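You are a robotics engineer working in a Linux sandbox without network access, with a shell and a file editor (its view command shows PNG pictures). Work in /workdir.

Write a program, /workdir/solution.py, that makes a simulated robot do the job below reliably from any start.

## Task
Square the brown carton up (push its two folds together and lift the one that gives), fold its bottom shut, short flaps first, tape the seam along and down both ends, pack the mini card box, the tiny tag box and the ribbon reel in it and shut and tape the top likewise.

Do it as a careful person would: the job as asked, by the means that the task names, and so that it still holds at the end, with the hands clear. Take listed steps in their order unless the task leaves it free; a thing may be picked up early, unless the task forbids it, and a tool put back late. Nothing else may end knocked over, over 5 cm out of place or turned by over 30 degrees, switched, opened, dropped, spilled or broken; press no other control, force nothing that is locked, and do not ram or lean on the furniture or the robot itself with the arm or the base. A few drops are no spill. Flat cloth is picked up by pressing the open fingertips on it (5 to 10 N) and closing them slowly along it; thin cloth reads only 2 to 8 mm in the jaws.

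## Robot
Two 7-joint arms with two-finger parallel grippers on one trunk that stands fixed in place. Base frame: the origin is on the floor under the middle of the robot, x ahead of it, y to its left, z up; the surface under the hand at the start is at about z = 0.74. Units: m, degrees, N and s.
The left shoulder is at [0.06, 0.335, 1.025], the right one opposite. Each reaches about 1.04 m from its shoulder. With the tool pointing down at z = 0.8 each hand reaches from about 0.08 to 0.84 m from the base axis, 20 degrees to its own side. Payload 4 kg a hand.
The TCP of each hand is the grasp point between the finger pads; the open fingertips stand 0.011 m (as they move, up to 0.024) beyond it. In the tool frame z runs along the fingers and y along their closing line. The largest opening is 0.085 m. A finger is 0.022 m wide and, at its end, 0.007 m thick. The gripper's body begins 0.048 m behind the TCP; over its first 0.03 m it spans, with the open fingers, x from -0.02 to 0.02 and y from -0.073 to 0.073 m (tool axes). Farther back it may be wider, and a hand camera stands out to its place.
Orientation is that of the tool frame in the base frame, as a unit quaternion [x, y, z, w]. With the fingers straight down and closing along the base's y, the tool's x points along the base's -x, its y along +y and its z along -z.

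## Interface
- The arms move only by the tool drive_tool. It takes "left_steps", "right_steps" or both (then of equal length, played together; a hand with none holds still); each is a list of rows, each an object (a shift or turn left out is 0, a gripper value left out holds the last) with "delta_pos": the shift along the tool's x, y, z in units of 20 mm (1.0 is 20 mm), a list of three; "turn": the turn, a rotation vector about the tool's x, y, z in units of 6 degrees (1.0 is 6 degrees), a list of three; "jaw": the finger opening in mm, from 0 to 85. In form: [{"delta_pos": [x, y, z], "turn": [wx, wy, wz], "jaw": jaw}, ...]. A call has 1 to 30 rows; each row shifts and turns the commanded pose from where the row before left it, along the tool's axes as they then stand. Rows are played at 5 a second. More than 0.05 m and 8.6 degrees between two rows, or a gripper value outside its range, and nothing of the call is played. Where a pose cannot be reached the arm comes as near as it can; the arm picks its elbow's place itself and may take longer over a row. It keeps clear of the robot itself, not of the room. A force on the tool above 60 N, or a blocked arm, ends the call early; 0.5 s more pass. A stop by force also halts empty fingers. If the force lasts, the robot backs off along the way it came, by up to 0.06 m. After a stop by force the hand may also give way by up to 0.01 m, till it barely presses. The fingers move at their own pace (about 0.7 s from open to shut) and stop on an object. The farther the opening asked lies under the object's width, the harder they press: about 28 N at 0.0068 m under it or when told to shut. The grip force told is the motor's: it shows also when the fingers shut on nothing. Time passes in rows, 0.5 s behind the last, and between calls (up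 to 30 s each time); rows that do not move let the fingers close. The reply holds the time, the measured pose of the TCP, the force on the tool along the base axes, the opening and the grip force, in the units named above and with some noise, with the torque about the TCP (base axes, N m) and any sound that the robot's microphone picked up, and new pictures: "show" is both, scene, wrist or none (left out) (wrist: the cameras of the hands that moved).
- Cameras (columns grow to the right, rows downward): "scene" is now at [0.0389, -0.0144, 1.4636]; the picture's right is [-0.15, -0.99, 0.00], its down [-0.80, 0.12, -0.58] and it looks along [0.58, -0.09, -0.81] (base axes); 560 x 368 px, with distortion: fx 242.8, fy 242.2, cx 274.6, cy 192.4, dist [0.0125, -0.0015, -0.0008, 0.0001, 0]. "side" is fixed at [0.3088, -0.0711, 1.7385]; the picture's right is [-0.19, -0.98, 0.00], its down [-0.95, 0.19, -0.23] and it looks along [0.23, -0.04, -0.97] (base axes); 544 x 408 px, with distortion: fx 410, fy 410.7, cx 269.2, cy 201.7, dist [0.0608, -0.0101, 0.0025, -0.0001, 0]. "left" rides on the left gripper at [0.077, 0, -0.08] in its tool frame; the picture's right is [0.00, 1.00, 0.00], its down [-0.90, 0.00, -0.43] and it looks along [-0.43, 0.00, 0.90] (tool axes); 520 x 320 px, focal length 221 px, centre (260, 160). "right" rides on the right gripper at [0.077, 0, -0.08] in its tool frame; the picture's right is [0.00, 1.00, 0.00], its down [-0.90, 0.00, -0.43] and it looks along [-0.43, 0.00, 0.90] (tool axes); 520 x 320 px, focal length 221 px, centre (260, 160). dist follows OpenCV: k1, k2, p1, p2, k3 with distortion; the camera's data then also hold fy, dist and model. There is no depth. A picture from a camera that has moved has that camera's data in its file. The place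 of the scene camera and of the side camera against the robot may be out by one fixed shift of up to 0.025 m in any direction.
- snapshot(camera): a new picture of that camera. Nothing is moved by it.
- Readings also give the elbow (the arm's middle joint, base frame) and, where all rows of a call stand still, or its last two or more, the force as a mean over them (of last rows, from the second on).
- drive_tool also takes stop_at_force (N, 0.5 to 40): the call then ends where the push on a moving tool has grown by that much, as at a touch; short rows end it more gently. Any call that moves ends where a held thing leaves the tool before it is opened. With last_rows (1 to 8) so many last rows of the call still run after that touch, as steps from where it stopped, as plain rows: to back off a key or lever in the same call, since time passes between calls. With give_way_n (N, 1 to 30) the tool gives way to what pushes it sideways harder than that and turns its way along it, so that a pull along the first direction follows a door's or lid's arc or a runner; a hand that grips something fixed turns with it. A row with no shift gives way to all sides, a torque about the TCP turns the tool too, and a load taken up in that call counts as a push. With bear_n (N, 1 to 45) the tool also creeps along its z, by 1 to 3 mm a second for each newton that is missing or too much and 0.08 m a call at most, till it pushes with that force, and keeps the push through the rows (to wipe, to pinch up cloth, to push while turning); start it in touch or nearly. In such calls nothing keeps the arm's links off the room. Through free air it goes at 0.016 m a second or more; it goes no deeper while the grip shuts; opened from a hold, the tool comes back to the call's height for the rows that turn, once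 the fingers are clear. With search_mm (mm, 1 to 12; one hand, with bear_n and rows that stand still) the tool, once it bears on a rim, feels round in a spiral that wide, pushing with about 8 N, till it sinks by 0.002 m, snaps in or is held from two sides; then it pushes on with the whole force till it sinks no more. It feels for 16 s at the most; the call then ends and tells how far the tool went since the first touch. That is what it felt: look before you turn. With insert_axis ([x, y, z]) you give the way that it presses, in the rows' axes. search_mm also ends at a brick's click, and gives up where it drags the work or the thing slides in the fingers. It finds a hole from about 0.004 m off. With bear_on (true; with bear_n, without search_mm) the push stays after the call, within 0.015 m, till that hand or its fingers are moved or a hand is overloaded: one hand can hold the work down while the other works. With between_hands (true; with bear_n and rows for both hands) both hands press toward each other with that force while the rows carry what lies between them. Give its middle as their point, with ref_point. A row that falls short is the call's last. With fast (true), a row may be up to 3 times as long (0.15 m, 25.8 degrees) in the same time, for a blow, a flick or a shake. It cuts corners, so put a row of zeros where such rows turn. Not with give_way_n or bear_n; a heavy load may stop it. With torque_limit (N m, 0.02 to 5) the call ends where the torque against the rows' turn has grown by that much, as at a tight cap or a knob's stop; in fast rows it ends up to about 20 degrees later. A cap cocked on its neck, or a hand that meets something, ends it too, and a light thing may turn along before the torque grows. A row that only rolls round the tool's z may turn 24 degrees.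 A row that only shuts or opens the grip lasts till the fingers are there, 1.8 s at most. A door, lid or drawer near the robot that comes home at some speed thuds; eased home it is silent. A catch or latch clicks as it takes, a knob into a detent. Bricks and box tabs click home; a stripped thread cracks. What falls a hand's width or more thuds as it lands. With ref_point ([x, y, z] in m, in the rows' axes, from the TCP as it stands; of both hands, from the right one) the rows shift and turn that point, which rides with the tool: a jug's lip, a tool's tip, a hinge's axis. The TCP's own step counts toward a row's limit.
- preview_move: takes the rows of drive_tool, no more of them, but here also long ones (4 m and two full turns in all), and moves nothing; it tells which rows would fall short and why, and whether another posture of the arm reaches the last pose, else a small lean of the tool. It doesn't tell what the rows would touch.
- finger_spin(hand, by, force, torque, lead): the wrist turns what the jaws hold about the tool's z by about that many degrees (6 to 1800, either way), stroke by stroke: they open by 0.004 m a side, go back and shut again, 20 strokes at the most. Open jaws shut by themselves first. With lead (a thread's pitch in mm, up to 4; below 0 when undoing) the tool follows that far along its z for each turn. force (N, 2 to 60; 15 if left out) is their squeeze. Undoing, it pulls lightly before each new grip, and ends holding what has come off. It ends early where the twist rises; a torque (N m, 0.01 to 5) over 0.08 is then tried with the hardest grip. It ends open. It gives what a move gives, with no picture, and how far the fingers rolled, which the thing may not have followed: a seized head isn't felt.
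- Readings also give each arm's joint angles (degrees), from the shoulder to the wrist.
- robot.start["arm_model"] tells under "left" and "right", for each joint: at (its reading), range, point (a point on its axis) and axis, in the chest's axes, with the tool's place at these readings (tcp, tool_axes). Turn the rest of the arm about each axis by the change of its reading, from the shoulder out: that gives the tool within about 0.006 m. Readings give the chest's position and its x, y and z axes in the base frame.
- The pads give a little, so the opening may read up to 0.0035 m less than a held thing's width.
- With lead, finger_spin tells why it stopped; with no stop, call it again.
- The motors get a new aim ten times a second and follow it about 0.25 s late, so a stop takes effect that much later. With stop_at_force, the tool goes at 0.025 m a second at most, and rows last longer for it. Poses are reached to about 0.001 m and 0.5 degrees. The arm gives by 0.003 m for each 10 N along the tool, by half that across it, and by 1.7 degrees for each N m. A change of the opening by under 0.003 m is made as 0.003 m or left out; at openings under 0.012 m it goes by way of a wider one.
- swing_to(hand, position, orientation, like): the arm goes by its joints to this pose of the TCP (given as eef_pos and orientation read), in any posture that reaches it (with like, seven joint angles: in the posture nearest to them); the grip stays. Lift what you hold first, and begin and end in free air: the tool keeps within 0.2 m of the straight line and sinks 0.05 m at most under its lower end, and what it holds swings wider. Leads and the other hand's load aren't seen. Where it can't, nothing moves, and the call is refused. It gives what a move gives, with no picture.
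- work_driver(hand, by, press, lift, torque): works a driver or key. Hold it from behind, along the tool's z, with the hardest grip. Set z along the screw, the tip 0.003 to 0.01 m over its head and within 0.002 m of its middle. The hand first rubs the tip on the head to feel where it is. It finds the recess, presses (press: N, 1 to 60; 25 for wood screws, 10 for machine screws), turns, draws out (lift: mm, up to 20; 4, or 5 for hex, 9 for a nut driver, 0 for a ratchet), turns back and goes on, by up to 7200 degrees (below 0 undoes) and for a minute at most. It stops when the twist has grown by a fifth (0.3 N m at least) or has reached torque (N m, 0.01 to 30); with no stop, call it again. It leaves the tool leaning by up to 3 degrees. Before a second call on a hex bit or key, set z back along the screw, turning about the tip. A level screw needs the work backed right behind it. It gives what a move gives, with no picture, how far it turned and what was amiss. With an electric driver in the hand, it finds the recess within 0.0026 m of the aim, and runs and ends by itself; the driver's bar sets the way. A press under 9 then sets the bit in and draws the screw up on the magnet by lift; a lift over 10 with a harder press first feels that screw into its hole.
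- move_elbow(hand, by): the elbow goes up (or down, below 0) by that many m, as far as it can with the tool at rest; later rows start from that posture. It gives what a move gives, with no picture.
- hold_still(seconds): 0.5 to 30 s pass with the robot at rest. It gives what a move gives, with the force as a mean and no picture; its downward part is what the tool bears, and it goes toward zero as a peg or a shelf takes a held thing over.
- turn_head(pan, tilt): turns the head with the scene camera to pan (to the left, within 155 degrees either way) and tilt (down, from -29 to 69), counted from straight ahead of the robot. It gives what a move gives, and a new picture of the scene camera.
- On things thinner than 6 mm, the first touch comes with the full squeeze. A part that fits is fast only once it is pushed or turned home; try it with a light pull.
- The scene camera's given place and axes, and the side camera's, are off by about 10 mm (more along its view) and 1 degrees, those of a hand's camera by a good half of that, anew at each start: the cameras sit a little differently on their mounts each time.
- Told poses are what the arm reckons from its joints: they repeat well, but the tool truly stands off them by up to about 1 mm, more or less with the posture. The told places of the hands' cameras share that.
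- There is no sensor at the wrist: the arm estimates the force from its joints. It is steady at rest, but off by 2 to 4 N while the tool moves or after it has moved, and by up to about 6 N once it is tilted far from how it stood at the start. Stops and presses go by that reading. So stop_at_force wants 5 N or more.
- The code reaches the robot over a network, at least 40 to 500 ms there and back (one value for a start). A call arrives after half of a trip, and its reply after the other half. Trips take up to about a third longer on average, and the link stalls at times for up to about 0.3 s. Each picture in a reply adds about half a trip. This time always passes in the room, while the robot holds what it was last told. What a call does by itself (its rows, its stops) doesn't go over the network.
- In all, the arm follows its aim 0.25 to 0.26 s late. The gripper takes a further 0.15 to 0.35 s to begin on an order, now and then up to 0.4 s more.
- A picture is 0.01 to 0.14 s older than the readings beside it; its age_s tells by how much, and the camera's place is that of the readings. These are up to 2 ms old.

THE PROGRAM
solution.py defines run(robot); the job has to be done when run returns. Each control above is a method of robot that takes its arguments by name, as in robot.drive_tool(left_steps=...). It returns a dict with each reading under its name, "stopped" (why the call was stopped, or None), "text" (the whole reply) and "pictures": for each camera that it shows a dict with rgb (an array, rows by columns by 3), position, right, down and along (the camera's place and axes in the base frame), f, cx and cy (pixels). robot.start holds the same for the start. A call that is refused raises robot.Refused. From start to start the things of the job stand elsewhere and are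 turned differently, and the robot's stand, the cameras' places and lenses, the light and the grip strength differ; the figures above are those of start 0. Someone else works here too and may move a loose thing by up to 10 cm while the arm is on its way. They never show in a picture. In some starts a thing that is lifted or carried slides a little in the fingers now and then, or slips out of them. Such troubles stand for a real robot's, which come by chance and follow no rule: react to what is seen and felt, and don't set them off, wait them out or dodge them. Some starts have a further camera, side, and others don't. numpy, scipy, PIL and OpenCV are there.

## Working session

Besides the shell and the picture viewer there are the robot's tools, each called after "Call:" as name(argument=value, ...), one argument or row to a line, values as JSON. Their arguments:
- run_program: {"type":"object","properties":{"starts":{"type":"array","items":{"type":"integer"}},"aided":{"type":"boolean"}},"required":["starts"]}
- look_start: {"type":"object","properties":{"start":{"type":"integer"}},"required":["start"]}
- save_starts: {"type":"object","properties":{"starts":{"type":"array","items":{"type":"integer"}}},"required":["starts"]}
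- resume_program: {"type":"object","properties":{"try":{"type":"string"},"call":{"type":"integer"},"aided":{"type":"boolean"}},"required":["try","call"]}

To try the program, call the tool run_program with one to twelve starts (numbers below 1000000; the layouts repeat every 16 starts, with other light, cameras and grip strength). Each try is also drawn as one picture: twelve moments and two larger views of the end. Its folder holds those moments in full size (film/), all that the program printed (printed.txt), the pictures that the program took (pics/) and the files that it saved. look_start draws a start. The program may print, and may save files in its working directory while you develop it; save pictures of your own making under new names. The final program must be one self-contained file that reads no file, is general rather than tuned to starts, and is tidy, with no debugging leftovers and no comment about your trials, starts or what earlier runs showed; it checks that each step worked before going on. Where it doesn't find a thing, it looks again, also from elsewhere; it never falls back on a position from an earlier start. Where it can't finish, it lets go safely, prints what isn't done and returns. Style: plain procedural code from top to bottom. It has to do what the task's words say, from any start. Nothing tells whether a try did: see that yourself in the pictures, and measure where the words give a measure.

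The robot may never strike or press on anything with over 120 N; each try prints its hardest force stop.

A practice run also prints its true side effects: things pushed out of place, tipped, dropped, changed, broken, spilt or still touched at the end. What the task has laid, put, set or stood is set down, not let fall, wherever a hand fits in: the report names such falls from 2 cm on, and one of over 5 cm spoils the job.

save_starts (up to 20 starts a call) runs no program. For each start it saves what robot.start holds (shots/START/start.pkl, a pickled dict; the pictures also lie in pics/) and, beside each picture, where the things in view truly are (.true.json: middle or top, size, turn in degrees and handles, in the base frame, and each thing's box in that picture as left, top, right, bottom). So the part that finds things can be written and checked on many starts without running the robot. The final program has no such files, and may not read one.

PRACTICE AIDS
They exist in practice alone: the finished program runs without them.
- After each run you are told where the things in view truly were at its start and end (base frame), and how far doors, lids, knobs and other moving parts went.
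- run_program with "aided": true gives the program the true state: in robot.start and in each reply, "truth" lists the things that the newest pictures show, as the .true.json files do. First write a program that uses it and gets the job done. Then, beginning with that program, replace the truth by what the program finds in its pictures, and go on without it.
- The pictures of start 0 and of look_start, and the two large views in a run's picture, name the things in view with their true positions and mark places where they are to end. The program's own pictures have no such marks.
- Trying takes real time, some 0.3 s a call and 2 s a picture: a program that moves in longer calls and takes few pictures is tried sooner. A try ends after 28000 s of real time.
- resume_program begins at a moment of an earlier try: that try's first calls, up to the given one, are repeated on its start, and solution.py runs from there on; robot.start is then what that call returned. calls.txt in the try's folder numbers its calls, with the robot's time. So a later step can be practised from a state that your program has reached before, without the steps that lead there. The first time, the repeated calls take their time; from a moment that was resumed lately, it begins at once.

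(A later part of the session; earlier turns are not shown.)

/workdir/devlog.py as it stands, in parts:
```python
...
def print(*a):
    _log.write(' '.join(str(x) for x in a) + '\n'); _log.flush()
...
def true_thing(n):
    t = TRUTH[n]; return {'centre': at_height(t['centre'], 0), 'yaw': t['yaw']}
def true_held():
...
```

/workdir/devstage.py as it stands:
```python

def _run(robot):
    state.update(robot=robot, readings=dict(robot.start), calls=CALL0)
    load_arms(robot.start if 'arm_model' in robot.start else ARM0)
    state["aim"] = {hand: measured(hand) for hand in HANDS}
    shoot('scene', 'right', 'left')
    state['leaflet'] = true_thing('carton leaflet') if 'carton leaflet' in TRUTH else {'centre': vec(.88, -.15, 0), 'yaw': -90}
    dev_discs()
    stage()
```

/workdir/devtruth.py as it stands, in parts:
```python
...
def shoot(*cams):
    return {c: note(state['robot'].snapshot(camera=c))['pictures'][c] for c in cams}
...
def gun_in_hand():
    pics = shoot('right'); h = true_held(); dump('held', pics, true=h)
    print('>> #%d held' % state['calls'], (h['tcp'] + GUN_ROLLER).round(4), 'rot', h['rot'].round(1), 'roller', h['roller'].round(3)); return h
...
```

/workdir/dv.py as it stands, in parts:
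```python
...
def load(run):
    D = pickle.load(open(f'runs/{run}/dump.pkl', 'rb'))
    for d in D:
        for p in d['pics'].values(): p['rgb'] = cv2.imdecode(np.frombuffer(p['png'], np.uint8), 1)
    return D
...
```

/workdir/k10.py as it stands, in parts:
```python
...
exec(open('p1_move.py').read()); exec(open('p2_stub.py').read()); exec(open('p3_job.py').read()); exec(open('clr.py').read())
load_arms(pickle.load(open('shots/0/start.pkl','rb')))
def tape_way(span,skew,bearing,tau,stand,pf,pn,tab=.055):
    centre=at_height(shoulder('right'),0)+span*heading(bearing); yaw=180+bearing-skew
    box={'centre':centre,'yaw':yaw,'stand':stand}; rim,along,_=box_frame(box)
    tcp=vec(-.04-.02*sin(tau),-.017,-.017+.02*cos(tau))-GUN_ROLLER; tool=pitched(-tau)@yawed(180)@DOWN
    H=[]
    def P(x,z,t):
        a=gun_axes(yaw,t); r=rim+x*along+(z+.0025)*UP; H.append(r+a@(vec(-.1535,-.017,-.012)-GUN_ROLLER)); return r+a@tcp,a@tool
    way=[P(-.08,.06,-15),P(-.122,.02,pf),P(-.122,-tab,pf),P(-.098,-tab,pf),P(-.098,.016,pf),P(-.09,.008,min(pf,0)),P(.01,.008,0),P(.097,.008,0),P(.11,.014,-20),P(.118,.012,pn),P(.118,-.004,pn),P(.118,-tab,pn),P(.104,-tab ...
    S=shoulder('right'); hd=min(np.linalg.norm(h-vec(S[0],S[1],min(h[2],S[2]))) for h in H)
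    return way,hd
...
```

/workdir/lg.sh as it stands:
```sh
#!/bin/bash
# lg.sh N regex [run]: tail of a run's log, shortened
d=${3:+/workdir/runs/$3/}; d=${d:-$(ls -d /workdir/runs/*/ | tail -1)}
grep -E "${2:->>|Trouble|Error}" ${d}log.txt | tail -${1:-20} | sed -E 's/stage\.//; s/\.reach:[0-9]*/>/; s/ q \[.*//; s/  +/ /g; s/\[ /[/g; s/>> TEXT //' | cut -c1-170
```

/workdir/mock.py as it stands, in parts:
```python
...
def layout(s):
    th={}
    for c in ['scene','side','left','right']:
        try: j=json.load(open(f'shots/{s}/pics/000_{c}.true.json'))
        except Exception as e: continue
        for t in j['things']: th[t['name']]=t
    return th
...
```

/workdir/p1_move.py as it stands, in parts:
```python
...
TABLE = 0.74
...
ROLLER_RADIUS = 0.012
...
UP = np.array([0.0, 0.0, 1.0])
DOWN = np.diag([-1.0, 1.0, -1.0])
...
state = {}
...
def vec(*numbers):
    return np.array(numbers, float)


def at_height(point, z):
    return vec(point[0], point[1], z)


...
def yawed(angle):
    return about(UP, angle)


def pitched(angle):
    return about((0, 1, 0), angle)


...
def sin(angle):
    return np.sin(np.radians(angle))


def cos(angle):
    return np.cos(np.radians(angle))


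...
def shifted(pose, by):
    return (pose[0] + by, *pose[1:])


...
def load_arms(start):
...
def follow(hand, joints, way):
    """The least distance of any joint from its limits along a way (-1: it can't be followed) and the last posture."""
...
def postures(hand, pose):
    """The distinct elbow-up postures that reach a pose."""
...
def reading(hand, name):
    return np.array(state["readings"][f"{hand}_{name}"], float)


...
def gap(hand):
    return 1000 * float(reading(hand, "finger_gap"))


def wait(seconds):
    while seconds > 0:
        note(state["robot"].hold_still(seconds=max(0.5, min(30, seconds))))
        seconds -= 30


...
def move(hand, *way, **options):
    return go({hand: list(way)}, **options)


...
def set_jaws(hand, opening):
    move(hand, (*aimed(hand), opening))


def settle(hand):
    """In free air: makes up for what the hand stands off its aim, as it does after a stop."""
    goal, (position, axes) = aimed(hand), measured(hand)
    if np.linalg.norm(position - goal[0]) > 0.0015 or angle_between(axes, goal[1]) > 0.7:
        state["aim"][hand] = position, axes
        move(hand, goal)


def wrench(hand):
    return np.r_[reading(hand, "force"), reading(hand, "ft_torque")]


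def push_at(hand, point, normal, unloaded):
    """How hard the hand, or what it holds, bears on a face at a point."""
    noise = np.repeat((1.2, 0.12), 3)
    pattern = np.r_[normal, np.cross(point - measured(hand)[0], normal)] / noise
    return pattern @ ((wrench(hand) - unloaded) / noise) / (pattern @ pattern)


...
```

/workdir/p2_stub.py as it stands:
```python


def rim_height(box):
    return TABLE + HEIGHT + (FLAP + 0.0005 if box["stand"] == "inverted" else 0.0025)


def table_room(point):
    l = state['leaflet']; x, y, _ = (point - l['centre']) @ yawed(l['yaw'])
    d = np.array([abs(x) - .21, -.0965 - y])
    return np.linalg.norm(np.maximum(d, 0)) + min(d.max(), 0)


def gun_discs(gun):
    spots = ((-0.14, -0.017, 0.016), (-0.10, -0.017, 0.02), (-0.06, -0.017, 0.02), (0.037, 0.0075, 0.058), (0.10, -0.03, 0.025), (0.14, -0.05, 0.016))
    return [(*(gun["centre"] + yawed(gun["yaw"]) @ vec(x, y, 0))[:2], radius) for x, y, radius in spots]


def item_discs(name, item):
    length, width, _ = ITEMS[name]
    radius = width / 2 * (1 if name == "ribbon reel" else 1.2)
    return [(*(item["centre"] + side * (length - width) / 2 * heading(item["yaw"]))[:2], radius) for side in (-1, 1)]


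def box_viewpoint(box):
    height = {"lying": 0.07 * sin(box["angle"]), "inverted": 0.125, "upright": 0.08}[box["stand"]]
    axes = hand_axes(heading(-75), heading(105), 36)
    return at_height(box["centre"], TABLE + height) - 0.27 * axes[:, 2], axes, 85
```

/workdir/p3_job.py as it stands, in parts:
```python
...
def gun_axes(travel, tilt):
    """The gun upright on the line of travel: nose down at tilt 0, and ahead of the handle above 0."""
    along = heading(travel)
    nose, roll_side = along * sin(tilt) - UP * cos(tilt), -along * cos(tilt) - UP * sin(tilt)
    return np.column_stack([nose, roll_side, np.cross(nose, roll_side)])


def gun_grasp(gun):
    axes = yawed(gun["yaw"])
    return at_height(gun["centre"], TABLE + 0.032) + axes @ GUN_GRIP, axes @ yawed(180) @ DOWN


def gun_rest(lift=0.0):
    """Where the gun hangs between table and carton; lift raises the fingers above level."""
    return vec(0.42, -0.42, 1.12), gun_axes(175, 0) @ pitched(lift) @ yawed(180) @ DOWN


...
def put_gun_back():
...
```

```bash
cd /workdir && cat mock.py clr.py && ls runs | tail -30 && cat runs/038_start101/calls.txt | tail -40
```

```text
import sys, pickle, json, numpy as np
from multiprocessing import Pool
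exec(open('p1_move.py').read()); exec(open('p2_stub.py').read()); exec(open('p3_job.py').read()); exec(open('clr.py').read())
def layout(s):
    th={}
    for c in ['scene','side','left','right']:
        try: j=json.load(open(f'shots/{s}/pics/000_{c}.true.json'))
        except Exception as e: continue
        for t in j['things']: th[t['name']]=t
    return th
def where():
    f=sys._getframe(); names=[]
    while f:
        if f.f_code.co_filename=='<string>' and f.f_code.co_name not in('go','move','move_both','swing','run'): names.append(f.f_code.co_name)
        f=f.f_back
    return '.'.join(n for n in names[::-1] if n!='shut_and_tape')
class Robot:
    class Refused(Exception): pass
    def __init__(s,start):
        s.start=start; s.q={h:vec(*start[h+'_joint angles']) for h in HANDS}; s.gap={h:85 for h in HANDS}; s.t=0; s.low={}; s.near={}; s.swings=[]
        s.p={h:(vec(*start[h+'_eef_pos']),Rotation.from_quat(start[h+'_orientation']).as_matrix()) for h in HANDS}
    def reply(s):
        r={'stopped':None,'text':'','time':s.t}
        for h in HANDS: r.update({h+'_eef_pos':s.p[h][0],h+'_orientation':Rotation.from_matrix(s.p[h][1]).as_quat(),h+'_joint angles':s.q[h],h+'_finger_gap':s.gap[h]/1000,h+'_force':[0,0,0]})
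        return r
    def drive_tool(s,**kw):
        for i in range(30):
          for h in HANDS:
            for r in kw.get(h+'_steps',[])[i:i+1]:
                p,R=s.p[h]; s.p[h]=(p+R@vec(*r['delta_pos'])*.02,R@Rotation.from_rotvec(np.radians(vec(*r['turn'])*6)).as_matrix())
                if 'jaw' in r: s.gap[h]=r['jaw'] if r['jaw'] else 22
                q=inverse(h,s.p[h],s.q[h]); a=state['arms'][h]; k=where()+':'+h[0]
                if q is None:
                    s.low[k]=(-1,0); len(sys.argv)>1 and INFO.append("\n"+str((k,round(s.t),s.p[h][0].round(2),s.p[h][1][:,2].round(2),s.q[h].round()))); f=postures(h,s.p[h]); q=f[0] if f else s.q[h]
                else:
                    m=np.minimum(q-a['low'],a['high']-q); s.low[k]=min(s.low.get(k,(99,0)),(int(m.min()),int(m.argmin())+1))
                s.q[h]=q
                if i%3==0 and (h=='right' or 'right_steps' not in kw): s.near[k[:-2]]=min(s.near.get(k[:-2],(9,)),arm_gap(s.q['left'],s.q['right']))
        s.t+=.2*max(len(kw.get(h+'_steps',[])) for h in HANDS)+.8
        return s.reply()
    def swing_to(s,hand,position,orientation,like):
        for f in (.2,.4,.6,.8,1):
            q=dict(s.q); q[hand]=q[hand]+(vec(*like)-q[hand])*f; k=where()+'.swing'; s.near[k]=min(s.near.get(k,(9,)),arm_gap(q['left'],q['right']))
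        s.t+=np.abs(vec(*like)-s.q[hand]).max()/50; s.ns=getattr(s,'ns',0)+1
        s.q[hand]=vec(*like); s.p[hand]=(vec(*position),Rotation.from_quat(orientation).as_matrix()); s.t+=1; k=where().replace('.reach','')+':'+hand[0]; s.swings+=[k]*(s.swings[-1:]!=[k]); return s.reply()
    def hold_still(s,seconds): s.t+=seconds; return s.reply()
def thing(n): t=T[n]; return {'centre':at_height(t['centre'],0),'yaw':t['yaw']}
def survey():
    for h in HANDS: park(h)
    c=thing('brown carton'); flat={'stand':'lying','centre':c['centre']+.0675*heading(c['yaw']),'yaw':c['yaw'],'angle':2}
    state['discs']={n:item_discs(n,thing(n)) for n in ITEMS}; state['discs']['gun']=gun_discs(thing('red tape gun'))
    l=thing('carton leaflet') if 'carton leaflet' in T else {'centre':vec(.88,-.15,0),'yaw':-90}
    state['leaflet']=l
    INFO.append('sq %s->%s'%(np.r_[flat['centre'][:2],flat['yaw']].round(2),np.r_[squaring_place(flat)[0][:2],squaring_place(flat)[1]].round(2))); INFO.append('B %s %s'%(working_place()[0][:2].round(2),working_place()[1]))
    for h,az in (('left',(-120,0,120)),('right',(-120,0,120))):
        for a in az: reach(h,[viewpoint(h,at_height(flat['centre'],TABLE),.29,a)])
        park(h)
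    return flat
def find_box(box,stay=False):
    if not stay:
        if state['robot'].gap['right']!=22 or aimed('right')[0][2]<1.11: park('right')
        reach('left',[box_viewpoint(box)])
    return box
def find_gun():
    g=thing('red tape gun'); reach('right',[viewpoint('right',at_height(g['centre'],TABLE+.03),.2)]); return g
def find_item(n):
    i=thing(n); reach('left',[viewpoint('left',at_height(i['centre'],TABLE+.03),.15)]); return i
def gun_in_hand(): return {'droop':3,'tcp':GUN_GRIP-GUN_ROLLER,'tool':pitched(-3)@yawed(180)@DOWN}
def look_at_tape(box): pass
def look_at_far_end(box): pass
np.set_printoptions(suppress=True)
def check_held(n): pass
def one(s):
    global T,INFO; T=layout(s); INFO=[]; state.clear()
    r=Robot(pickle.load(open(f'shots/{s}/start.pkl','rb')))
    try: run(r)
    except Trouble as e:
        import traceback; INFO.append('TROUBLE %s in %s'%(e,[f.name for f in traceback.extract_tb(e.__traceback__)][2:]))
    return '%d t=%.0f %s\n     low: %s%s'%(s,r.t,' '.join(INFO),' '.join('%s=%d(q%d)'%(k,*v) for k,v in r.low.items() if v[0]<8)+'\n     near: '+' '.join('%s=%d(%s/%s)'%(k,v[0]*1000,*v[1:]) for k,v in r.near.items() if v[0]<.05),'\n     swings: '+' '.join(r.swings) if len(sys.argv)>1 else ' | %d swings'%r.ns)
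if __name__=='__main__':
    for l in Pool(2).imap(one,[int(a) for a in sys.argv[1:]] or range(16)): print(l,flush=True)
def capsules(hand, q):
    tcp, tool, P, A = forward(hand, np.array(q, float))
    z, x, y = tool[:, 2], tool[:, 0], tool[:, 1]
    w = tcp - .31 * z
    return [('upper', P[1], P[3], .05), ('fore', P[3], w, .047), ('hand', w, tcp - .1 * z, .045), ('cam', tcp - .107 * z - .04 * x, tcp - .107 * z + .08 * x, .025),
            ('knuck', tcp - .075 * z - .045 * y, tcp - .075 * z + .045 * y, .022), ('tip', tcp - .06 * z, tcp + .012 * z, .012)]
def seg_dist(a, b, c, d):
    s = np.linspace(0, 1, 15)[:, None]; P = a + (b - a) * s; t = np.clip((P - c) @ (d - c) / ((d - c) @ (d - c)), 0, 1)
    return np.linalg.norm(P - c - t[:, None] * (d - c), axis=1).min()
def arm_gap(ql, qr):
    return min((seg_dist(a[1], a[2], b[1], b[2]) - a[3] - b[3], a[0], b[0]) for a in capsules('left', ql) for b in capsules('right', qr))
026_start0
027_start0
028_start0
029_start0
029_start10
029_start12
030_start0
030_start10
030_start12
031_start0
032_start0
033_start0
034_start0
035_start0
036_start0
037_start101
037_start102
037_start103
037_start104
037_start105
037_start110
037_start113
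037_start115
038_start101
038_start102
038_start103
038_start104
038_start105
038_start110
038_start115
31 77.7 s snapshot
32 78.0 s snapshot
33 81.9 s drive_tool
34 82.2 s snapshot
35 85.6 s drive_tool
36 85.8 s snapshot
37 90.5 s drive_tool
38 90.7 s snapshot
39 92.8 s drive_tool
40 94.0 s hold_still
41 96.1 s drive_tool
42 99.5 s swing_to
43 100.4 s drive_tool
44 103.3 s drive_tool
45 103.5 s snapshot
46 105.3 s drive_tool
47 107.4 s swing_to
48 109.5 s drive_tool
49 113.0 s drive_tool
50 115.0 s drive_tool
51 116.2 s hold_still
52 119.3 s drive_tool
53 126.1 s drive_tool
54 127.0 s drive_tool
55 129.5 s drive_tool
56 132.0 s drive_tool
57 132.3 s snapshot
58 135.2 s drive_tool
59 137.9 s drive_tool
60 138.2 s snapshot
61 141.2 s drive_tool
62 144.1 s drive_tool
63 144.3 s snapshot
64 150.7 s drive_tool
65 152.2 s drive_tool
66 156.5 s drive_tool
67 158.0 s drive_tool
68 159.4 s drive_tool
69 159.6 s snapshot
70 160.0 s snapshot
```

```bash
cd /workdir && python3 dv.py 038_start101 && python3 dv.py 038_start101 2 1.5 12r 13r 14r 16s && ./lg.sh 40 'take_gun|held|GRIP|gun' 038_start101
```

```text
0:start#0srls 1:survey#6s 2:calib#9l 3:calib#13l 4:calib#17l 5:calib#20r 6:calib#22r 7:calib#24r 8:box#32sl 9:item#34l 10:item#36l 11:item#38l 12:gun#45r 13:held#57r 14:held#60r 15:held#63r 16:end#70sr
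 #44 t103 take_gun.find_gun> r [0.503 -0.481 0.963] e [0 1 0] 0.2 F [0 -1 -1] T [0.1 0. 0.1] g85.3
>> gun [0.552, -0.499, 0.769] -16.0
 #46 t105 take_gun> r [0.502 -0.482 1.09 ] e [-1 -1 0] 0.2 F [-1 -2 -1] T [0.2 -0.1 0.1] g85.3
 #47 swing take_gun> right [-46. 29. -44. 67. 20. 91. -10.] [-46. 29. -44. 68. 20. 90. -10.]
 #48 t110 take_gun> r [0.509 -0.504 0.842] e [1 0 0] 0.4 F [0 -2 1] T [0.2 -0. 0. ] g50.5
 #49 t113 .take_gun:708 r [0.508 -0.504 0.771] e [0 0 -1] 0.4 F [-1 -1 2] T [0.2 -0.2 0.2] g49.9
 #50 t115 take_gun.set_jaws:284 r [0.508 -0.504 0.772] e [-1 0 0] 0.3 F [-2 -2 3] T [0.2 -0.2 0.2] g22.0
 #52 t119 .take_gun:715 r [0.508 -0.504 0.891] e [-1 0 -1] 0.4 F [-2 -2 -5] T [0.3 0.1 -0. ] g22.0
 #54 t127 .take_gun:716 r [0.42 -0.42 1.12] e [0 0 0] 0.3 F [5 2 -4] T [-0.2 0.1 0.7] g22.0
 #55 t130 .take_gun:718 r [0.42 -0.42 1.119] e [0 0 -1] 0.3 F [6 0 -4] T [-0.2 -0.6 0.6] g22.0
 #56 t132 .take_gun:719 r [0.42 -0.42 1.119] e [0 0 -1] 0.2 F [4 3 -4] T [-0.1 0.1 0.7] g22.0
>> #57 held [-0.0531 -0.0164 -0.0041] rot [0.4 36.8 -0.8] roller [0.394 -0.304 0.961]
 #58 t135 .take_gun:718 r [0.42 -0.42 1.119] e [0 0 -1] 0.5 F [5 0 -4] T [-0.1 -0.5 0.4] g22.0
 #59 t138 .take_gun:719 r [0.42 -0.42 1.12] e [0 0 0] 0.2 F [4 2 -7] T [0.2 0. 0.7] g22.0
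>> #60 held [-0.054 -0.016 -0.0043] rot [-0.3 36.9 -0.4] roller [0.394 -0.303 0.961]
 #61 t141 .take_gun:718 r [0.42 -0.42 1.12] e [0 0 0] 0.5 F [4 0 -2] T [-0.4 -0.4 0.3] g22.0
 #62 t144 .take_gun:719 r [0.42 -0.421 1.12 ] e [0 -1 0] 0.2 F [6 3 -6] T [-0. 0. 0.8] g22.0
>> #63 held [-0.0544 -0.0164 -0.004 ] rot [0.4 37. -0.5] roller [0.396 -0.304 0.961]
>> GRIP 17.4 22.7 22.0
 #64 t151 .put_gun_back:728 r [0.508 -0.504 1.021] e [0 0 -1] 0.2 F [-1 -1 -3] T [0.1 0.3 0.2] g22.0
 #65 t152 .put_gun_back:729 r [0.509 -0.504 0.912] e [0 0 0] 0.2 F [-1 -2 -4] T [0.2 0.3 0.2] g22.0
 #66 t156 .put_gun_back:730 r [0.509 -0.505 0.772] e [0 0 0] 0.5 F [1 -1 0] T [0.1 -0. 0.1] g22.0
 #67 t158 put_gun_back.set_jaws:284 r [0.509 -0.504 0.771] e [0 0 -1] 0.1 F [0 -1 1] T [0. 0. 0.1] g49.6
 #68 t159 .put_gun_back:732 r [0.508 -0.504 0.891] e [0 0 -1] 0.3 F [-1 -1 0] T [0.3 -0.2 -0. ] g49.6
```

View /workdir/tmp/v.png

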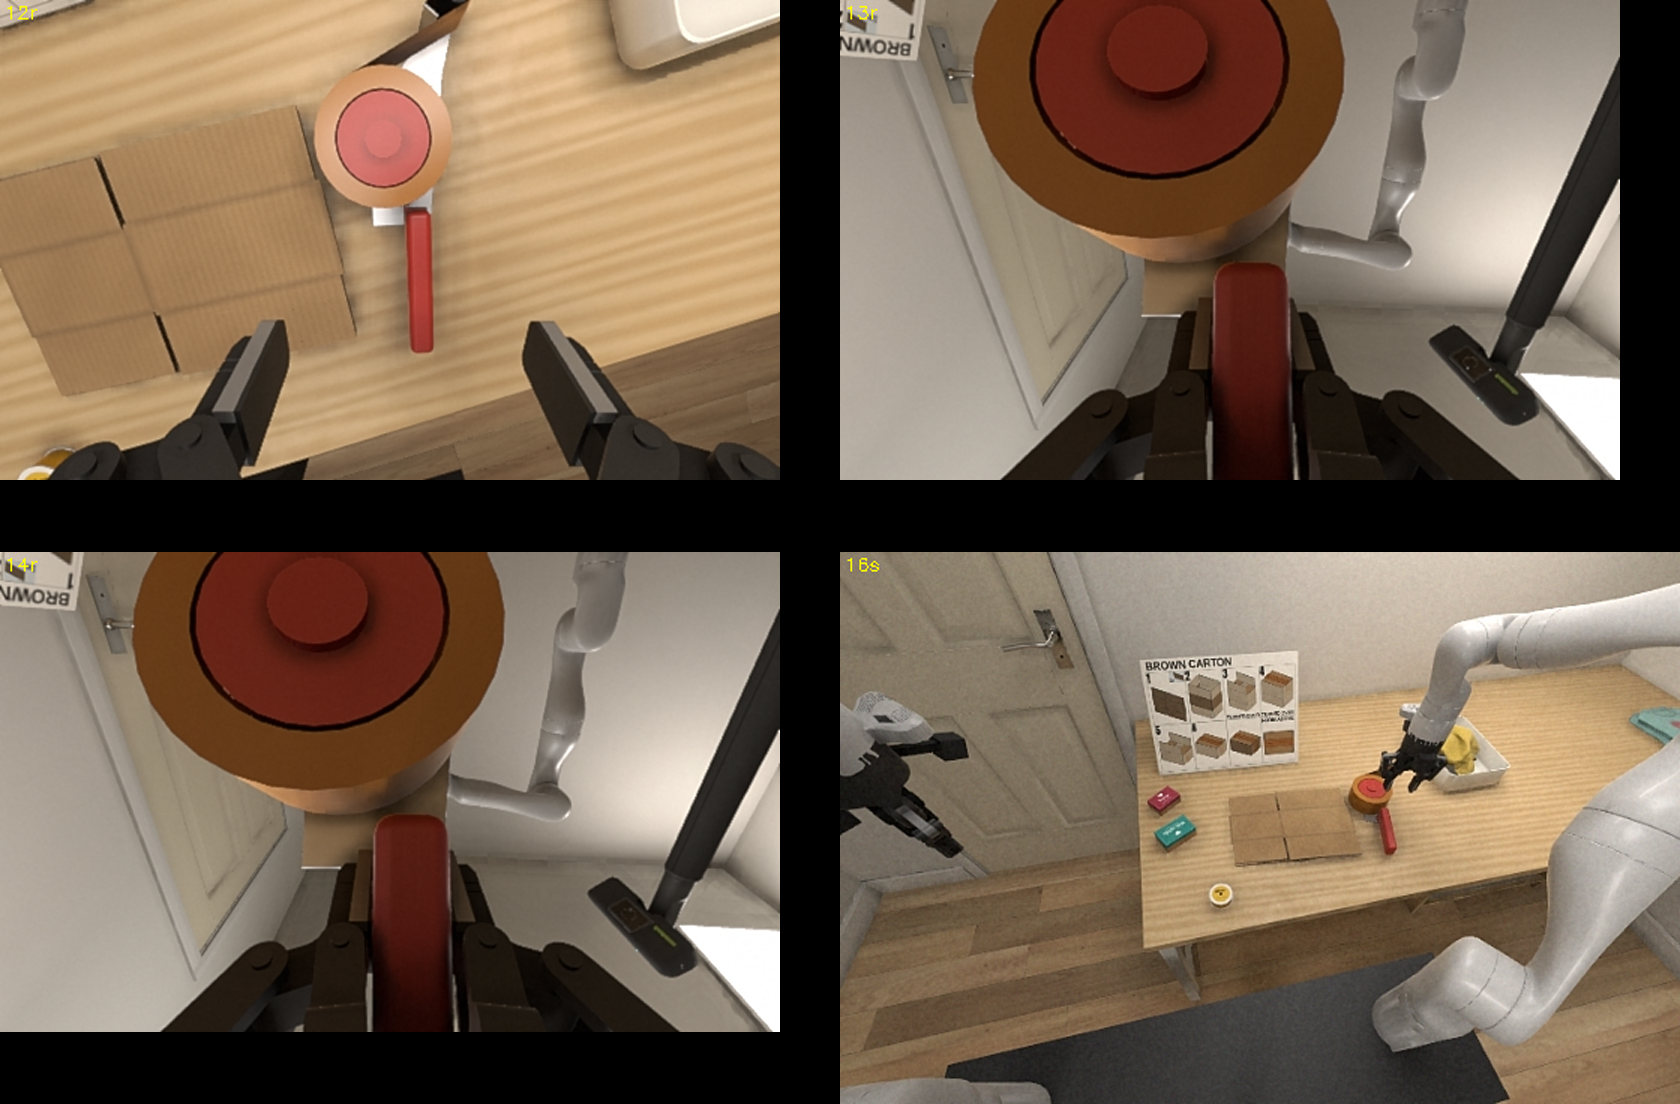

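```bash
cd /workdir && cat > st.py <<'EOF'
CALL0 = 57
def lean_grasp(gun, tau, u=-.052):
    axes = yawed(gun['yaw'])
    z = .0245 * cos(tau) + .011 * sin(tau) + .0025
    return at_height(gun['centre'], TABLE + z) + axes @ vec(u, -.017, 0), axes @ pitched(-tau) @ yawed(180) @ DOWN
def press_test():
    for tilt, spot in ((-45, vec(.52, -.30, 0)), (28, vec(.42, -.30, 0))):
        held = gun_in_hand()
        def pose(z):
            axes = gun_axes(180, tilt)
            return at_height(spot, TABLE + .008 + ROLLER_RADIUS + z) + axes @ held['tcp'], axes @ held['tool']
        move('right', pose(.12), pose(.012), step=.025, turn=6)
        held = gun_in_hand(); move('right', pose(.008), step=.004); settle('right')
        unloaded = wrench('right'); w = gun_axes(180, tilt)[:, 2]
        for depth in (.003, .007, .011, .015, .019, .023, .028, .034):
            move('right', pose(-depth), step=.004)
            f = push_at('right', at_height(spot, TABLE + .008), UP, unloaded)
            shoot('right'); h = true_held()
            print('>> P tilt', tilt, 'd', depth, 'f%.1f' % f, 'Mw%.2f' % ((wrench('right') - unloaded)[3:] @ w), 'g%.1f' % gap('right'), 'gf%.0f' % reading('right', 'gripper_force'), 'rot', h['rot'].round(1), 'roller z %.4f' % h['roller'][2])
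            if f > 17: break
        move('right', pose(.01), step=.006); move('right', pose(.12), step=.02)
    gun_in_hand()
def stage():
    home = {'centre': vec(.552, -.499, 0), 'yaw': -16}
    state['gun home'] = gun_grasp(home)
    press_test()
    put_gun_back()
    for tau in (30, 22):
        shoot('scene', 'right'); gun = true_thing('red tape gun'); print('>> gun', gun, 'tau', tau)
        grasp = lean_grasp(gun, tau)
        move('right', (*shifted(grasp, .07 * UP), 50)); move('right', grasp, step=.008, feel=10)
        set_jaws('right', 0); wait(.5); gun_in_hand()
        move('right', shifted(grasp, .12 * UP), step=.01); gun_in_hand()
        move('right', shifted(grasp, .25 * UP), gun_rest(-70), gun_rest(-tau), step=.03, turn=6)
        press_test()
        move('right', gun_rest(-tau), gun_rest(-70), shifted(grasp, .25 * UP), shifted(grasp, .1 * UP), step=.03, turn=6)
        move('right', grasp, step=.008); set_jaws('right', 50); move('right', shifted(grasp, .1 * UP))
EOF
./mk.sh p1_move.py p2_stub.py p3_job.py devlog.py devtruth.py devarm.py devstage.py st.py
cat > k11.py <<'EOF'
import sys, pickle, json, numpy as np
src=open('mock.py').read(); exec(src[:src.index('def where')])
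load_arms(pickle.load(open('shots/0/start.pkl','rb')))
exec(open('st.py').read())
for s in range(16):
    g=layout(s)['red tape gun']; gun={'centre':at_height(g['centre'],0),'yaw':g['yaw']}; out=[]
    for tau in (0,15,22,30,37):
        p=lean_grasp(gun,tau); way=[shifted(p,.1*UP),p]
        out.append(max((follow('right',q,way)[0] for q in postures('right',way[0])),default=-1))
    print(s,gun['centre'][:2],g['yaw'],np.round(out))
EOF
python3 k11.py
```

```text
0 [ 0.538 -0.52 ] 5.0 [46. 32. 27. 21. 18.]
1 [ 0.539 -0.456] -25.0 [39. 23. 16. 10.  4.]
2 [ 0.462 -0.389] 16.0 [24. 12.  7.  2. -1.]
3 [ 0.511 -0.479] 0.0 [37. 22. 16. 11.  6.]
4 [ 0.448 -0.507] 23.0 [32. 24. 21. 19. 18.]
5 [ 0.552 -0.499] -16.0 [44. 28. 21. 14.  9.]
6 [ 0.612 -0.534] -2.0 [55. 45. 38. 31. 26.]
7 [ 0.411 -0.478] -19.0 [18.  2. -1. -1. -1.]
8 [ 0.497 -0.329] 17.0 [29. 15.  9.  4. -1.]
9 [ 0.559 -0.508] 15.0 [51. 38. 33. 28. 25.]
10 [ 0.402 -0.506] 13.0 [23. 14. 10.  8.  6.]
11 [ 0.571 -0.515] -5.0 [51. 35. 28. 22. 17.]
12 [ 0.557 -0.462] -17.0 [43. 27. 20. 13.  7.]
13 [ 0.534 -0.513] 1.0 [44. 30. 24. 18. 14.]
14 [ 0.51  -0.546] 8.0 [44. 32. 27. 22. 20.]
15 [ 0.485 -0.491] -8.0 [32. 17. 10.  5.  0.]
```

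Call:
resume_program(
  try="038_start101",
  call=57,
  aided=true,
)

```text
start 101: the program ran to its end; ended at 353 s after 175 calls; force stops 0; side effects: none; picture: runs/039_start101/film.png
truly, at the start (base frame, m): brown carton middle [0.559, -0.2, 0.742], turned -96.0 degrees; mini card box middle [0.574, 0.035, 0.756], turned 119.0 degrees; brown carton inside top [0.519, -0.195, 0.811], turned -96.0 degrees; tiny tag box middle [0.694, 0.056, 0.754], turned -52.0 degrees; ribbon reel middle [0.376, -0.049, 0.753], turned -87.0 degrees; brown carton back bottom flap middle [0.465, -0.325, 0.75], turned to 0.0 degrees (shut 90.0, open 0.0); brown carton back wall middle [0.545, -0.334, 0.75], turned to 178.0 degrees (shut 90.0, open 0.0); brown carton front bottom flap middle [0.479, -0.191, 0.742], turned to 0.0 degrees (shut 90.0, open 0.0); brown carton left bottom flap middle [0.486, -0.164, 0.748], turned to 0.0 degrees (shut 90.0, open 0.0); brown carton back top flap middle [0.624, -0.342, 0.75], turned to 0.0 degrees (shut 90.0, open 0.0); red tape gun middle [0.552, -0.499, 0.769], turned -16.0 degrees; brown carton left wall middle [0.562, -0.172, 0.748], turned to 2.0 degrees (shut 90.0, open 0.0); brown carton front top flap middle [0.638, -0.208, 0.742], turned to 0.0 degrees (shut 90.0, open 0.0); brown carton left top flap middle [0.637, -0.18, 0.748], turned to 0.0 degrees (shut 90.0, open 0.0)
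truly, at the end (base frame, m): mini card box middle [0.574, 0.035, 0.756], turned 119.0 degrees; brown carton inside top [0.526, -0.196, 0.811], turned -92.0 degrees; tiny tag box middle [0.694, 0.056, 0.754], turned -52.0 degrees; ribbon reel middle [0.376, -0.049, 0.753], turned -87.0 degrees; red tape gun middle [0.556, -0.496, 0.769], turned -16.0 degrees; brown carton right wall middle [0.561, -0.36, 0.744], turned to 2.0 degrees (shut 90.0, open 0.0); brown carton back bottom flap middle [0.482, -0.33, 0.75], turned to 0.4 degrees (shut 90.0, open 0.0); brown carton back wall middle [0.562, -0.332, 0.75], turned to 178.0 degrees (shut 90.0, open 0.0); brown carton right top flap middle [0.637, -0.362, 0.744], turned to 0.1 degrees (shut 90.0, open 0.0); brown carton back top flap middle [0.642, -0.335, 0.75], turned to 0.0 degrees (shut 90.0, open 0.0); brown carton front bottom flap middle [0.486, -0.195, 0.742], turned to 1.2 degrees (shut 90.0, open 0.0); brown carton left bottom flap middle [0.491, -0.168, 0.749], turned to -0.9 degrees (shut 90.0, open 0.0); brown carton front top flap middle [0.646, -0.2, 0.742], turned to 0.1 degrees (shut 90.0, open 0.0); brown carton left wall middle [0.567, -0.17, 0.748], turned to 2.0 degrees (shut 90.0, open 0.0); brown carton left top flap middle [0.643, -0.172, 0.748], turned to 0.0 degrees (shut 90.0, open 0.0); t-shirt basket middle [0.702, -0.82, 0.772], turned 0.0 degrees
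truly, parts that move: brown carton back bottom flap turns from 90 (shut) to 0 (open) degrees: 0 at the start, 0 to 1.3 on the way, 0.4 at the end; brown carton back wall turns from 90 (shut) to 0 (open) degrees: 178 at the start, 178 to 178 on the way, 178 at the end; brown carton front bottom flap turns from 90 (shut) to 0 (open) degrees: 0 at the start, 0 to 1.3 on the way, 1.2 at the end; brown carton left bottom flap turns from 90 (shut) to 0 (open) degrees: 0 at the start, -1 to 0 on the way, -0.9 at the end; brown carton back top flap turns from 90 (shut) to 0 (open) degrees: 0 at the start, 0 to 0 on the way, 0 at the end; brown carton left wall turns from 90 (shut) to 0 (open) degrees: 2 at the start, 2 to 2 on the way, 2 at the end; brown carton front top flap turns from 90 (shut) to 0 (open) degrees: 0 at the start, 0 to 0.1 on the way, 0.1 at the end; brown carton left top flap turns from 90 (shut) to 0 (open) degrees: 0 at the start, 0 to 0 on the way, 0 at the end
```

```bash
cd /workdir && ./lg.sh 80 '>>' 039_start101
```

```text
>> #61 held [-0.0535 -0.0165 -0.0044] rot [-0.3 37. -0.7] roller [0.394 -0.304 0.961]
>> #63 held [-0.0516 -0.0161 -0.0032] rot [-0.1 37.2 0.2] roller [0.519 -0.298 0.774]
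>> P tilt -45 d 0.003 f8.8 Mw0.88 g22.0 gf23 rot [-0.3 37. 0. ] roller z 0.7631
>> P tilt -45 d 0.007 f9.8 Mw0.91 g22.3 gf23 rot [-1.1 36.4 1.1] roller z 0.7637
>> P tilt -45 d 0.011 f13.7 Mw1.45 g22.9 gf23 rot [-1.9 36.4 2.4] roller z 0.7634
>> P tilt -45 d 0.015 f12.9 Mw1.38 g24.1 gf23 rot [-2.7 35.5 4.7] roller z 0.7643
>> P tilt -45 d 0.019 f13.2 Mw1.41 g25.2 gf22 rot [-3. 35.3 6.7] roller z 0.7650
>> P tilt -45 d 0.023 f12.6 Mw1.45 g26.7 gf22 rot [-4. 34.4 8.5] roller z 0.7642
>> P tilt -45 d 0.028 f12.8 Mw1.43 g28.1 gf22 rot [-4.3 33.7 10.5] roller z 0.7652
>> P tilt -45 d 0.034 f12.8 Mw1.50 g29.9 gf22 rot [-4.7 32.5 13.2] roller z 0.7659
>> #83 held [-0.051 -0.0158 -0.0026] rot [-1. 32.6 0.1] roller [0.518 -0.315 0.879]
>> #85 held [-0.0524 -0.0165 -0.0048] rot [-0.4 32.9 -0. ] roller [0.422 -0.301 0.769]
>> P tilt 28 d 0.003 f1.3 Mw-0.11 g22.0 gf23 rot [-0. 33. -0.] roller z 0.7559
>> P tilt 28 d 0.007 f2.5 Mw-0.11 g22.0 gf23 rot [-0.1 32.9 -0.1] roller z 0.7542
>> P tilt 28 d 0.011 f6.3 Mw-0.28 g22.0 gf23 rot [-0. 32.9 -0.2] roller z 0.7533
>> P tilt 28 d 0.015 f9.3 Mw-0.51 g22.0 gf23 rot [-0.2 32.9 -0.5] roller z 0.7535
>> P tilt 28 d 0.019 f12.2 Mw-0.76 g22.3 gf24 rot [-0.5 32.4 -0.9] roller z 0.7536
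>> P tilt 28 d 0.023 f13.5 Mw-1.20 g23.2 gf23 rot [1.8 32.3 -4.3] roller z 0.7564
>> P tilt 28 d 0.028 f12.7 Mw-1.01 g24.1 gf23 rot [1.9 32.2 -4.8] roller z 0.7521
>> P tilt 28 d 0.034 f17.2 Mw-1.05 g24.1 gf23 rot [1.7 32.1 -5.5] roller z 0.7537
>> #105 held [-0.0531 -0.0164 -0.0033] rot [0.2 35. -0.4] roller [0.42 -0.292 0.88 ]
>> gun {'centre': array([0.554, -0.499, 0. ]), 'yaw': -16.0} tau 30
>> #118 held [-0.0513 -0.0184 0.0008] rot [-0.2 30.1 -0.4] roller [0.677 -0.586 0.769]
>> #120 held [-0.0549 -0.0181 -0.0019] rot [0.5 41.7 -0.1] roller [0.677 -0.584 0.851]
>> #122 held [-0.0557 -0.016 -0.0011] rot [0.2 41.1 -0.3] roller [0.39 -0.381 0.927]
>> #124 held [-0.0544 -0.0156 0. ] rot [0. 41.6 0.1] roller [0.519 -0.297 0.773]
>> P tilt -45 d 0.003 f8.4 Mw0.99 g22.0 gf23 rot [-0.1 41.8 0.1] roller z 0.7641
>> P tilt -45 d 0.007 f10.7 Mw1.29 g22.0 gf23 rot [-1.4 41.8 1.4] roller z 0.7647
>> P tilt -45 d 0.011 f14.0 Mw1.60 g22.3 gf23 rot [-0.7 41.1 1.8] roller z 0.7644
>> P tilt -45 d 0.015 f13.9 Mw1.66 g23.5 gf23 rot [-2.3 40.6 3.6] roller z 0.7642
>> P tilt -45 d 0.019 f14.5 Mw1.69 g24.4 gf22 rot [-2.1 39.8 5.6] roller z 0.7652
>> P tilt -45 d 0.023 f13.9 Mw1.66 g26.1 gf22 rot [-3.6 39.5 7.6] roller z 0.7643
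>> P tilt -45 d 0.028 f14.3 Mw1.79 g27.5 gf22 rot [-4.3 38.5 9.8] roller z 0.7644
>> P tilt -45 d 0.034 f14.4 Mw1.80 g29.6 gf22 rot [-4.5 37. 12.8] roller z 0.7660
>> #144 held [-0.0546 -0.0156 -0. ] rot [-0.5 37.7 -0.4] roller [0.519 -0.312 0.88 ]
>> #146 held [-0.055 -0.0163 -0.0008] rot [0.4 38.2 -0.1] roller [0.424 -0.298 0.77 ]
>> P tilt 28 d 0.003 f-0.2 Mw0.05 g22.0 gf23 rot [0.1 38.3 -0.8] roller z 0.7593
>> P tilt 28 d 0.007 f0.6 Mw-0.03 g22.0 gf22 rot [0.4 38.3 -0.2] roller z 0.7542
>> P tilt 28 d 0.011 f3.3 Mw-0.36 g22.0 gf23 rot [0.2 38.4 -0.3] roller z 0.7523
>> P tilt 28 d 0.015 f5.8 Mw-0.60 g22.0 gf23 rot [-0.3 38.1 -0.6] roller z 0.7516
>> P tilt 28 d 0.019 f9.0 Mw-0.98 g22.3 gf23 rot [0.8 37.6 -1.8] roller z 0.7512
>> P tilt 28 d 0.023 f9.8 Mw-1.12 g23.2 gf22 rot [1.2 37. -3.5] roller z 0.7520
>> P tilt 28 d 0.028 f13.0 Mw-1.15 g23.5 gf23 rot [0.7 36.6 -4.3] roller z 0.7536
>> P tilt 28 d 0.034 f17.4 Mw-1.21 g23.5 gf23 rot [1.3 36.6 -4. ] roller z 0.7510
>> #166 held [-0.0549 -0.016 -0.0011] rot [0.6 38.6 -1.1] roller [0.419 -0.298 0.882]
>> gun {'centre': array([0.557, -0.498, 0. ]), 'yaw': -16.0} tau 22
>> #178 held [-0.0504 -0.0177 0.0013] rot [-0.1 22.1 -0.7] roller [0.679 -0.586 0.769]
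>> #180 held [-0.055 -0.0187 -0.0027] rot [0.5 40.5 -0.1] roller [0.675 -0.581 0.829]
>> #182 held [-0.0563 -0.0166 -0.0022] rot [0.2 39.9 -0.4] roller [0.393 -0.358 0.932]
>> #184 held [-0.0548 -0.0163 -0.001 ] rot [0. 40.5 -0. ] roller [0.52 -0.298 0.775]
>> P tilt -45 d 0.003 f8.8 Mw1.03 g22.0 gf23 rot [-1. 40.1 0.7] roller z 0.7637
>> P tilt -45 d 0.007 f10.3 Mw1.15 g22.3 gf22 rot [-0.7 40. 1.3] roller z 0.7643
>> P tilt -45 d 0.011 f14.4 Mw1.69 g22.3 gf23 rot [-1.7 39.6 1.8] roller z 0.7634
>> P tilt -45 d 0.015 f14.8 Mw1.77 g23.5 gf23 rot [-1.9 39. 4. ] roller z 0.7643
>> P tilt -45 d 0.019 f14.2 Mw1.71 g24.9 gf22 rot [-3.1 38.3 5.8] roller z 0.7643
>> P tilt -45 d 0.023 f13.4 Mw1.59 g26.1 gf22 rot [-3.1 37.8 7.8] roller z 0.7651
>> P tilt -45 d 0.028 f13.6 Mw1.67 g27.5 gf22 rot [-3.9 37. 10. ] roller z 0.7653
>> P tilt -45 d 0.034 f13.0 Mw1.63 g29.6 gf22 rot [-5.3 35.4 13.3] roller z 0.7661
>> #205 held [-0.0542 -0.0158 -0.0005] rot [-1. 35.8 -0.1] roller [0.518 -0.315 0.881]
>> #207 held [-0.0562 -0.0171 -0.0019] rot [-0.4 36.2 -0.2] roller [0.423 -0.299 0.769]
>> P tilt 28 d 0.003 f-0.0 Mw-0.01 g22.0 gf23 rot [0.3 36.6 -0.2] roller z 0.7581
>> P tilt 28 d 0.007 f0.2 Mw0.01 g22.0 gf23 rot [0.2 36.6 -0.7] roller z 0.7552
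>> P tilt 28 d 0.011 f3.0 Mw-0.41 g22.0 gf22 rot [0. 36.3 -0.6] roller z 0.7523
>> P tilt 28 d 0.015 f6.2 Mw-0.69 g22.0 gf22 rot [-0.4 35.9 -0.4] roller z 0.7515
>> P tilt 28 d 0.019 f9.1 Mw-1.09 g22.3 gf22 rot [0.7 35.5 -1.7] roller z 0.7511
>> P tilt 28 d 0.023 f10.1 Mw-1.24 g23.2 gf23 rot [1. 34.9 -3.4] roller z 0.7518
>> P tilt 28 d 0.028 f13.0 Mw-1.36 g23.5 gf23 rot [0.9 34.7 -4. ] roller z 0.7520
>> P tilt 28 d 0.034 f17.0 Mw-1.31 g23.5 gf23 rot [0.8 34.8 -4.5] roller z 0.7524
>> #227 held [-0.0562 -0.0166 -0.0029] rot [0.1 36.7 -0.6] roller [0.419 -0.299 0.881]
>> END real 358 s card [0.574, 0.035, 0.756] y119 t0 | tag [0.694, 0.056, 0.754] y-52 t0 | reel [0.376, -0.049, 0.753] y-87 t0 | tape [0.556, -0.496, 0.769] y-16 t0 
```

```bash
cd /workdir
sed -i 's/tcp=vec(-.04-.02\*sin(tau),-.017,-.017+.02\*cos(tau))/tcp=vec(-.055-.021*sin(tau),-.017,-.023+.021*cos(tau))/; s/Pool(4)/Pool(2)/' k10.py && time python3 k10.py 20,0,-54 32,0,-54 37,0,-54 32,-8,-54
```

```text
tau 20.0 pf 0.0 pn -54.0  skews (-16, -12, -8, -4, 0, 4, 8)
 0.40   7/109(-75)  11/ 89(-75)  16/ 73(-75)  15/ 64(-75)  11/ 64(-75)   6/ 73(-75)   0/ 89(-75)
 0.42   2/123(-75)   7/105(-75)  12/ 91(-75)  16/ 83(-75)  11/ 83(-75)   6/ 91(-75)   1/105(-75)
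 0.44      -         1/122(-75)   8/110(-75)  14/103(-75)  12/103(-75)   7/110(-75)   1/122(-75)
 0.46      -            -            -         8/123(-75)  13/123(-75)   8/129(-75)   2/140(-75)
 0.48      -            -            -            -         9/143(-75)   9/148(-75)   3/159(-75)
 0.50      -            -            -            -            -        10/168(-75)   5/177(-75)
tau 32.0 pf 0.0 pn -54.0  skews (-16, -12, -8, -4, 0, 4, 8)
 0.40   5/109(-75)  10/ 89(-75)  14/ 73(-75)   9/ 64(-75)   4/ 64(-75)      -            -      
 0.42   0/123(-75)   5/105(-75)  10/ 91(-75)  10/ 83(-75)   4/ 83(-75)      -            -      
 0.44      -            -         4/110(-75)  10/103(-75)   5/103(-75)      -            -      
 0.46      -            -            -         3/123(-75)   5/123(-75)   0/129(-75)      -      
 0.48      -            -            -            -         1/143(-75)   0/148(-75)      -      
 0.50      -            -            -            -            -            -            -      
tau 37.0 pf 0.0 pn -54.0  skews (-16, -12, -8, -4, 0, 4, 8)
 0.40   5/109(-75)   9/ 89(-75)  12/ 73(-75)   7/ 64(-75)   2/ 64(-75)      -            -      
 0.42      -         4/105(-75)   9/ 91(-75)   7/ 83(-75)   1/ 83(-75)      -            -      
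 0.44      -            -         3/110(-75)   7/103(-75)   2/103(-75)      -            -      
 0.46      -            -            -         1/123(-75)   2/123(-75)      -            -      
 0.48      -            -            -            -            -            -            -      
 0.50      -            -            -            -            -            -            -      
tau 32.0 pf -8.0 pn -54.0  skews (-16, -12, -8, -4, 0, 4, 8)
 0.40  16/109(-75)  19/ 89(-75)  14/ 73(-75)   9/ 64(-75)   4/ 64(-75)      -            -      
 0.42  13/123(-75)  18/105(-75)  15/ 91(-75)  10/ 83(-75)   4/ 83(-75)      -            -      
 0.44  10/139(-75)  14/122(-75)  16/110(-75)  10/103(-75)   5/103(-75)      -            -      
 0.46   5/155(-75)  10/140(-75)  15/129(-75)  11/123(-75)   5/123(-75)   0/129(-75)      -      
 0.48      -         4/158(-75)  11/148(-75)  12/143(-75)   6/143(-75)   0/148(-75)      -      
 0.50      -            -         3/168(-75)  12/163(-75)   7/163(-75)   2/168(-75)      -      
real	0m21.991s
user	0m39.786s
sys	0m0.196s
```

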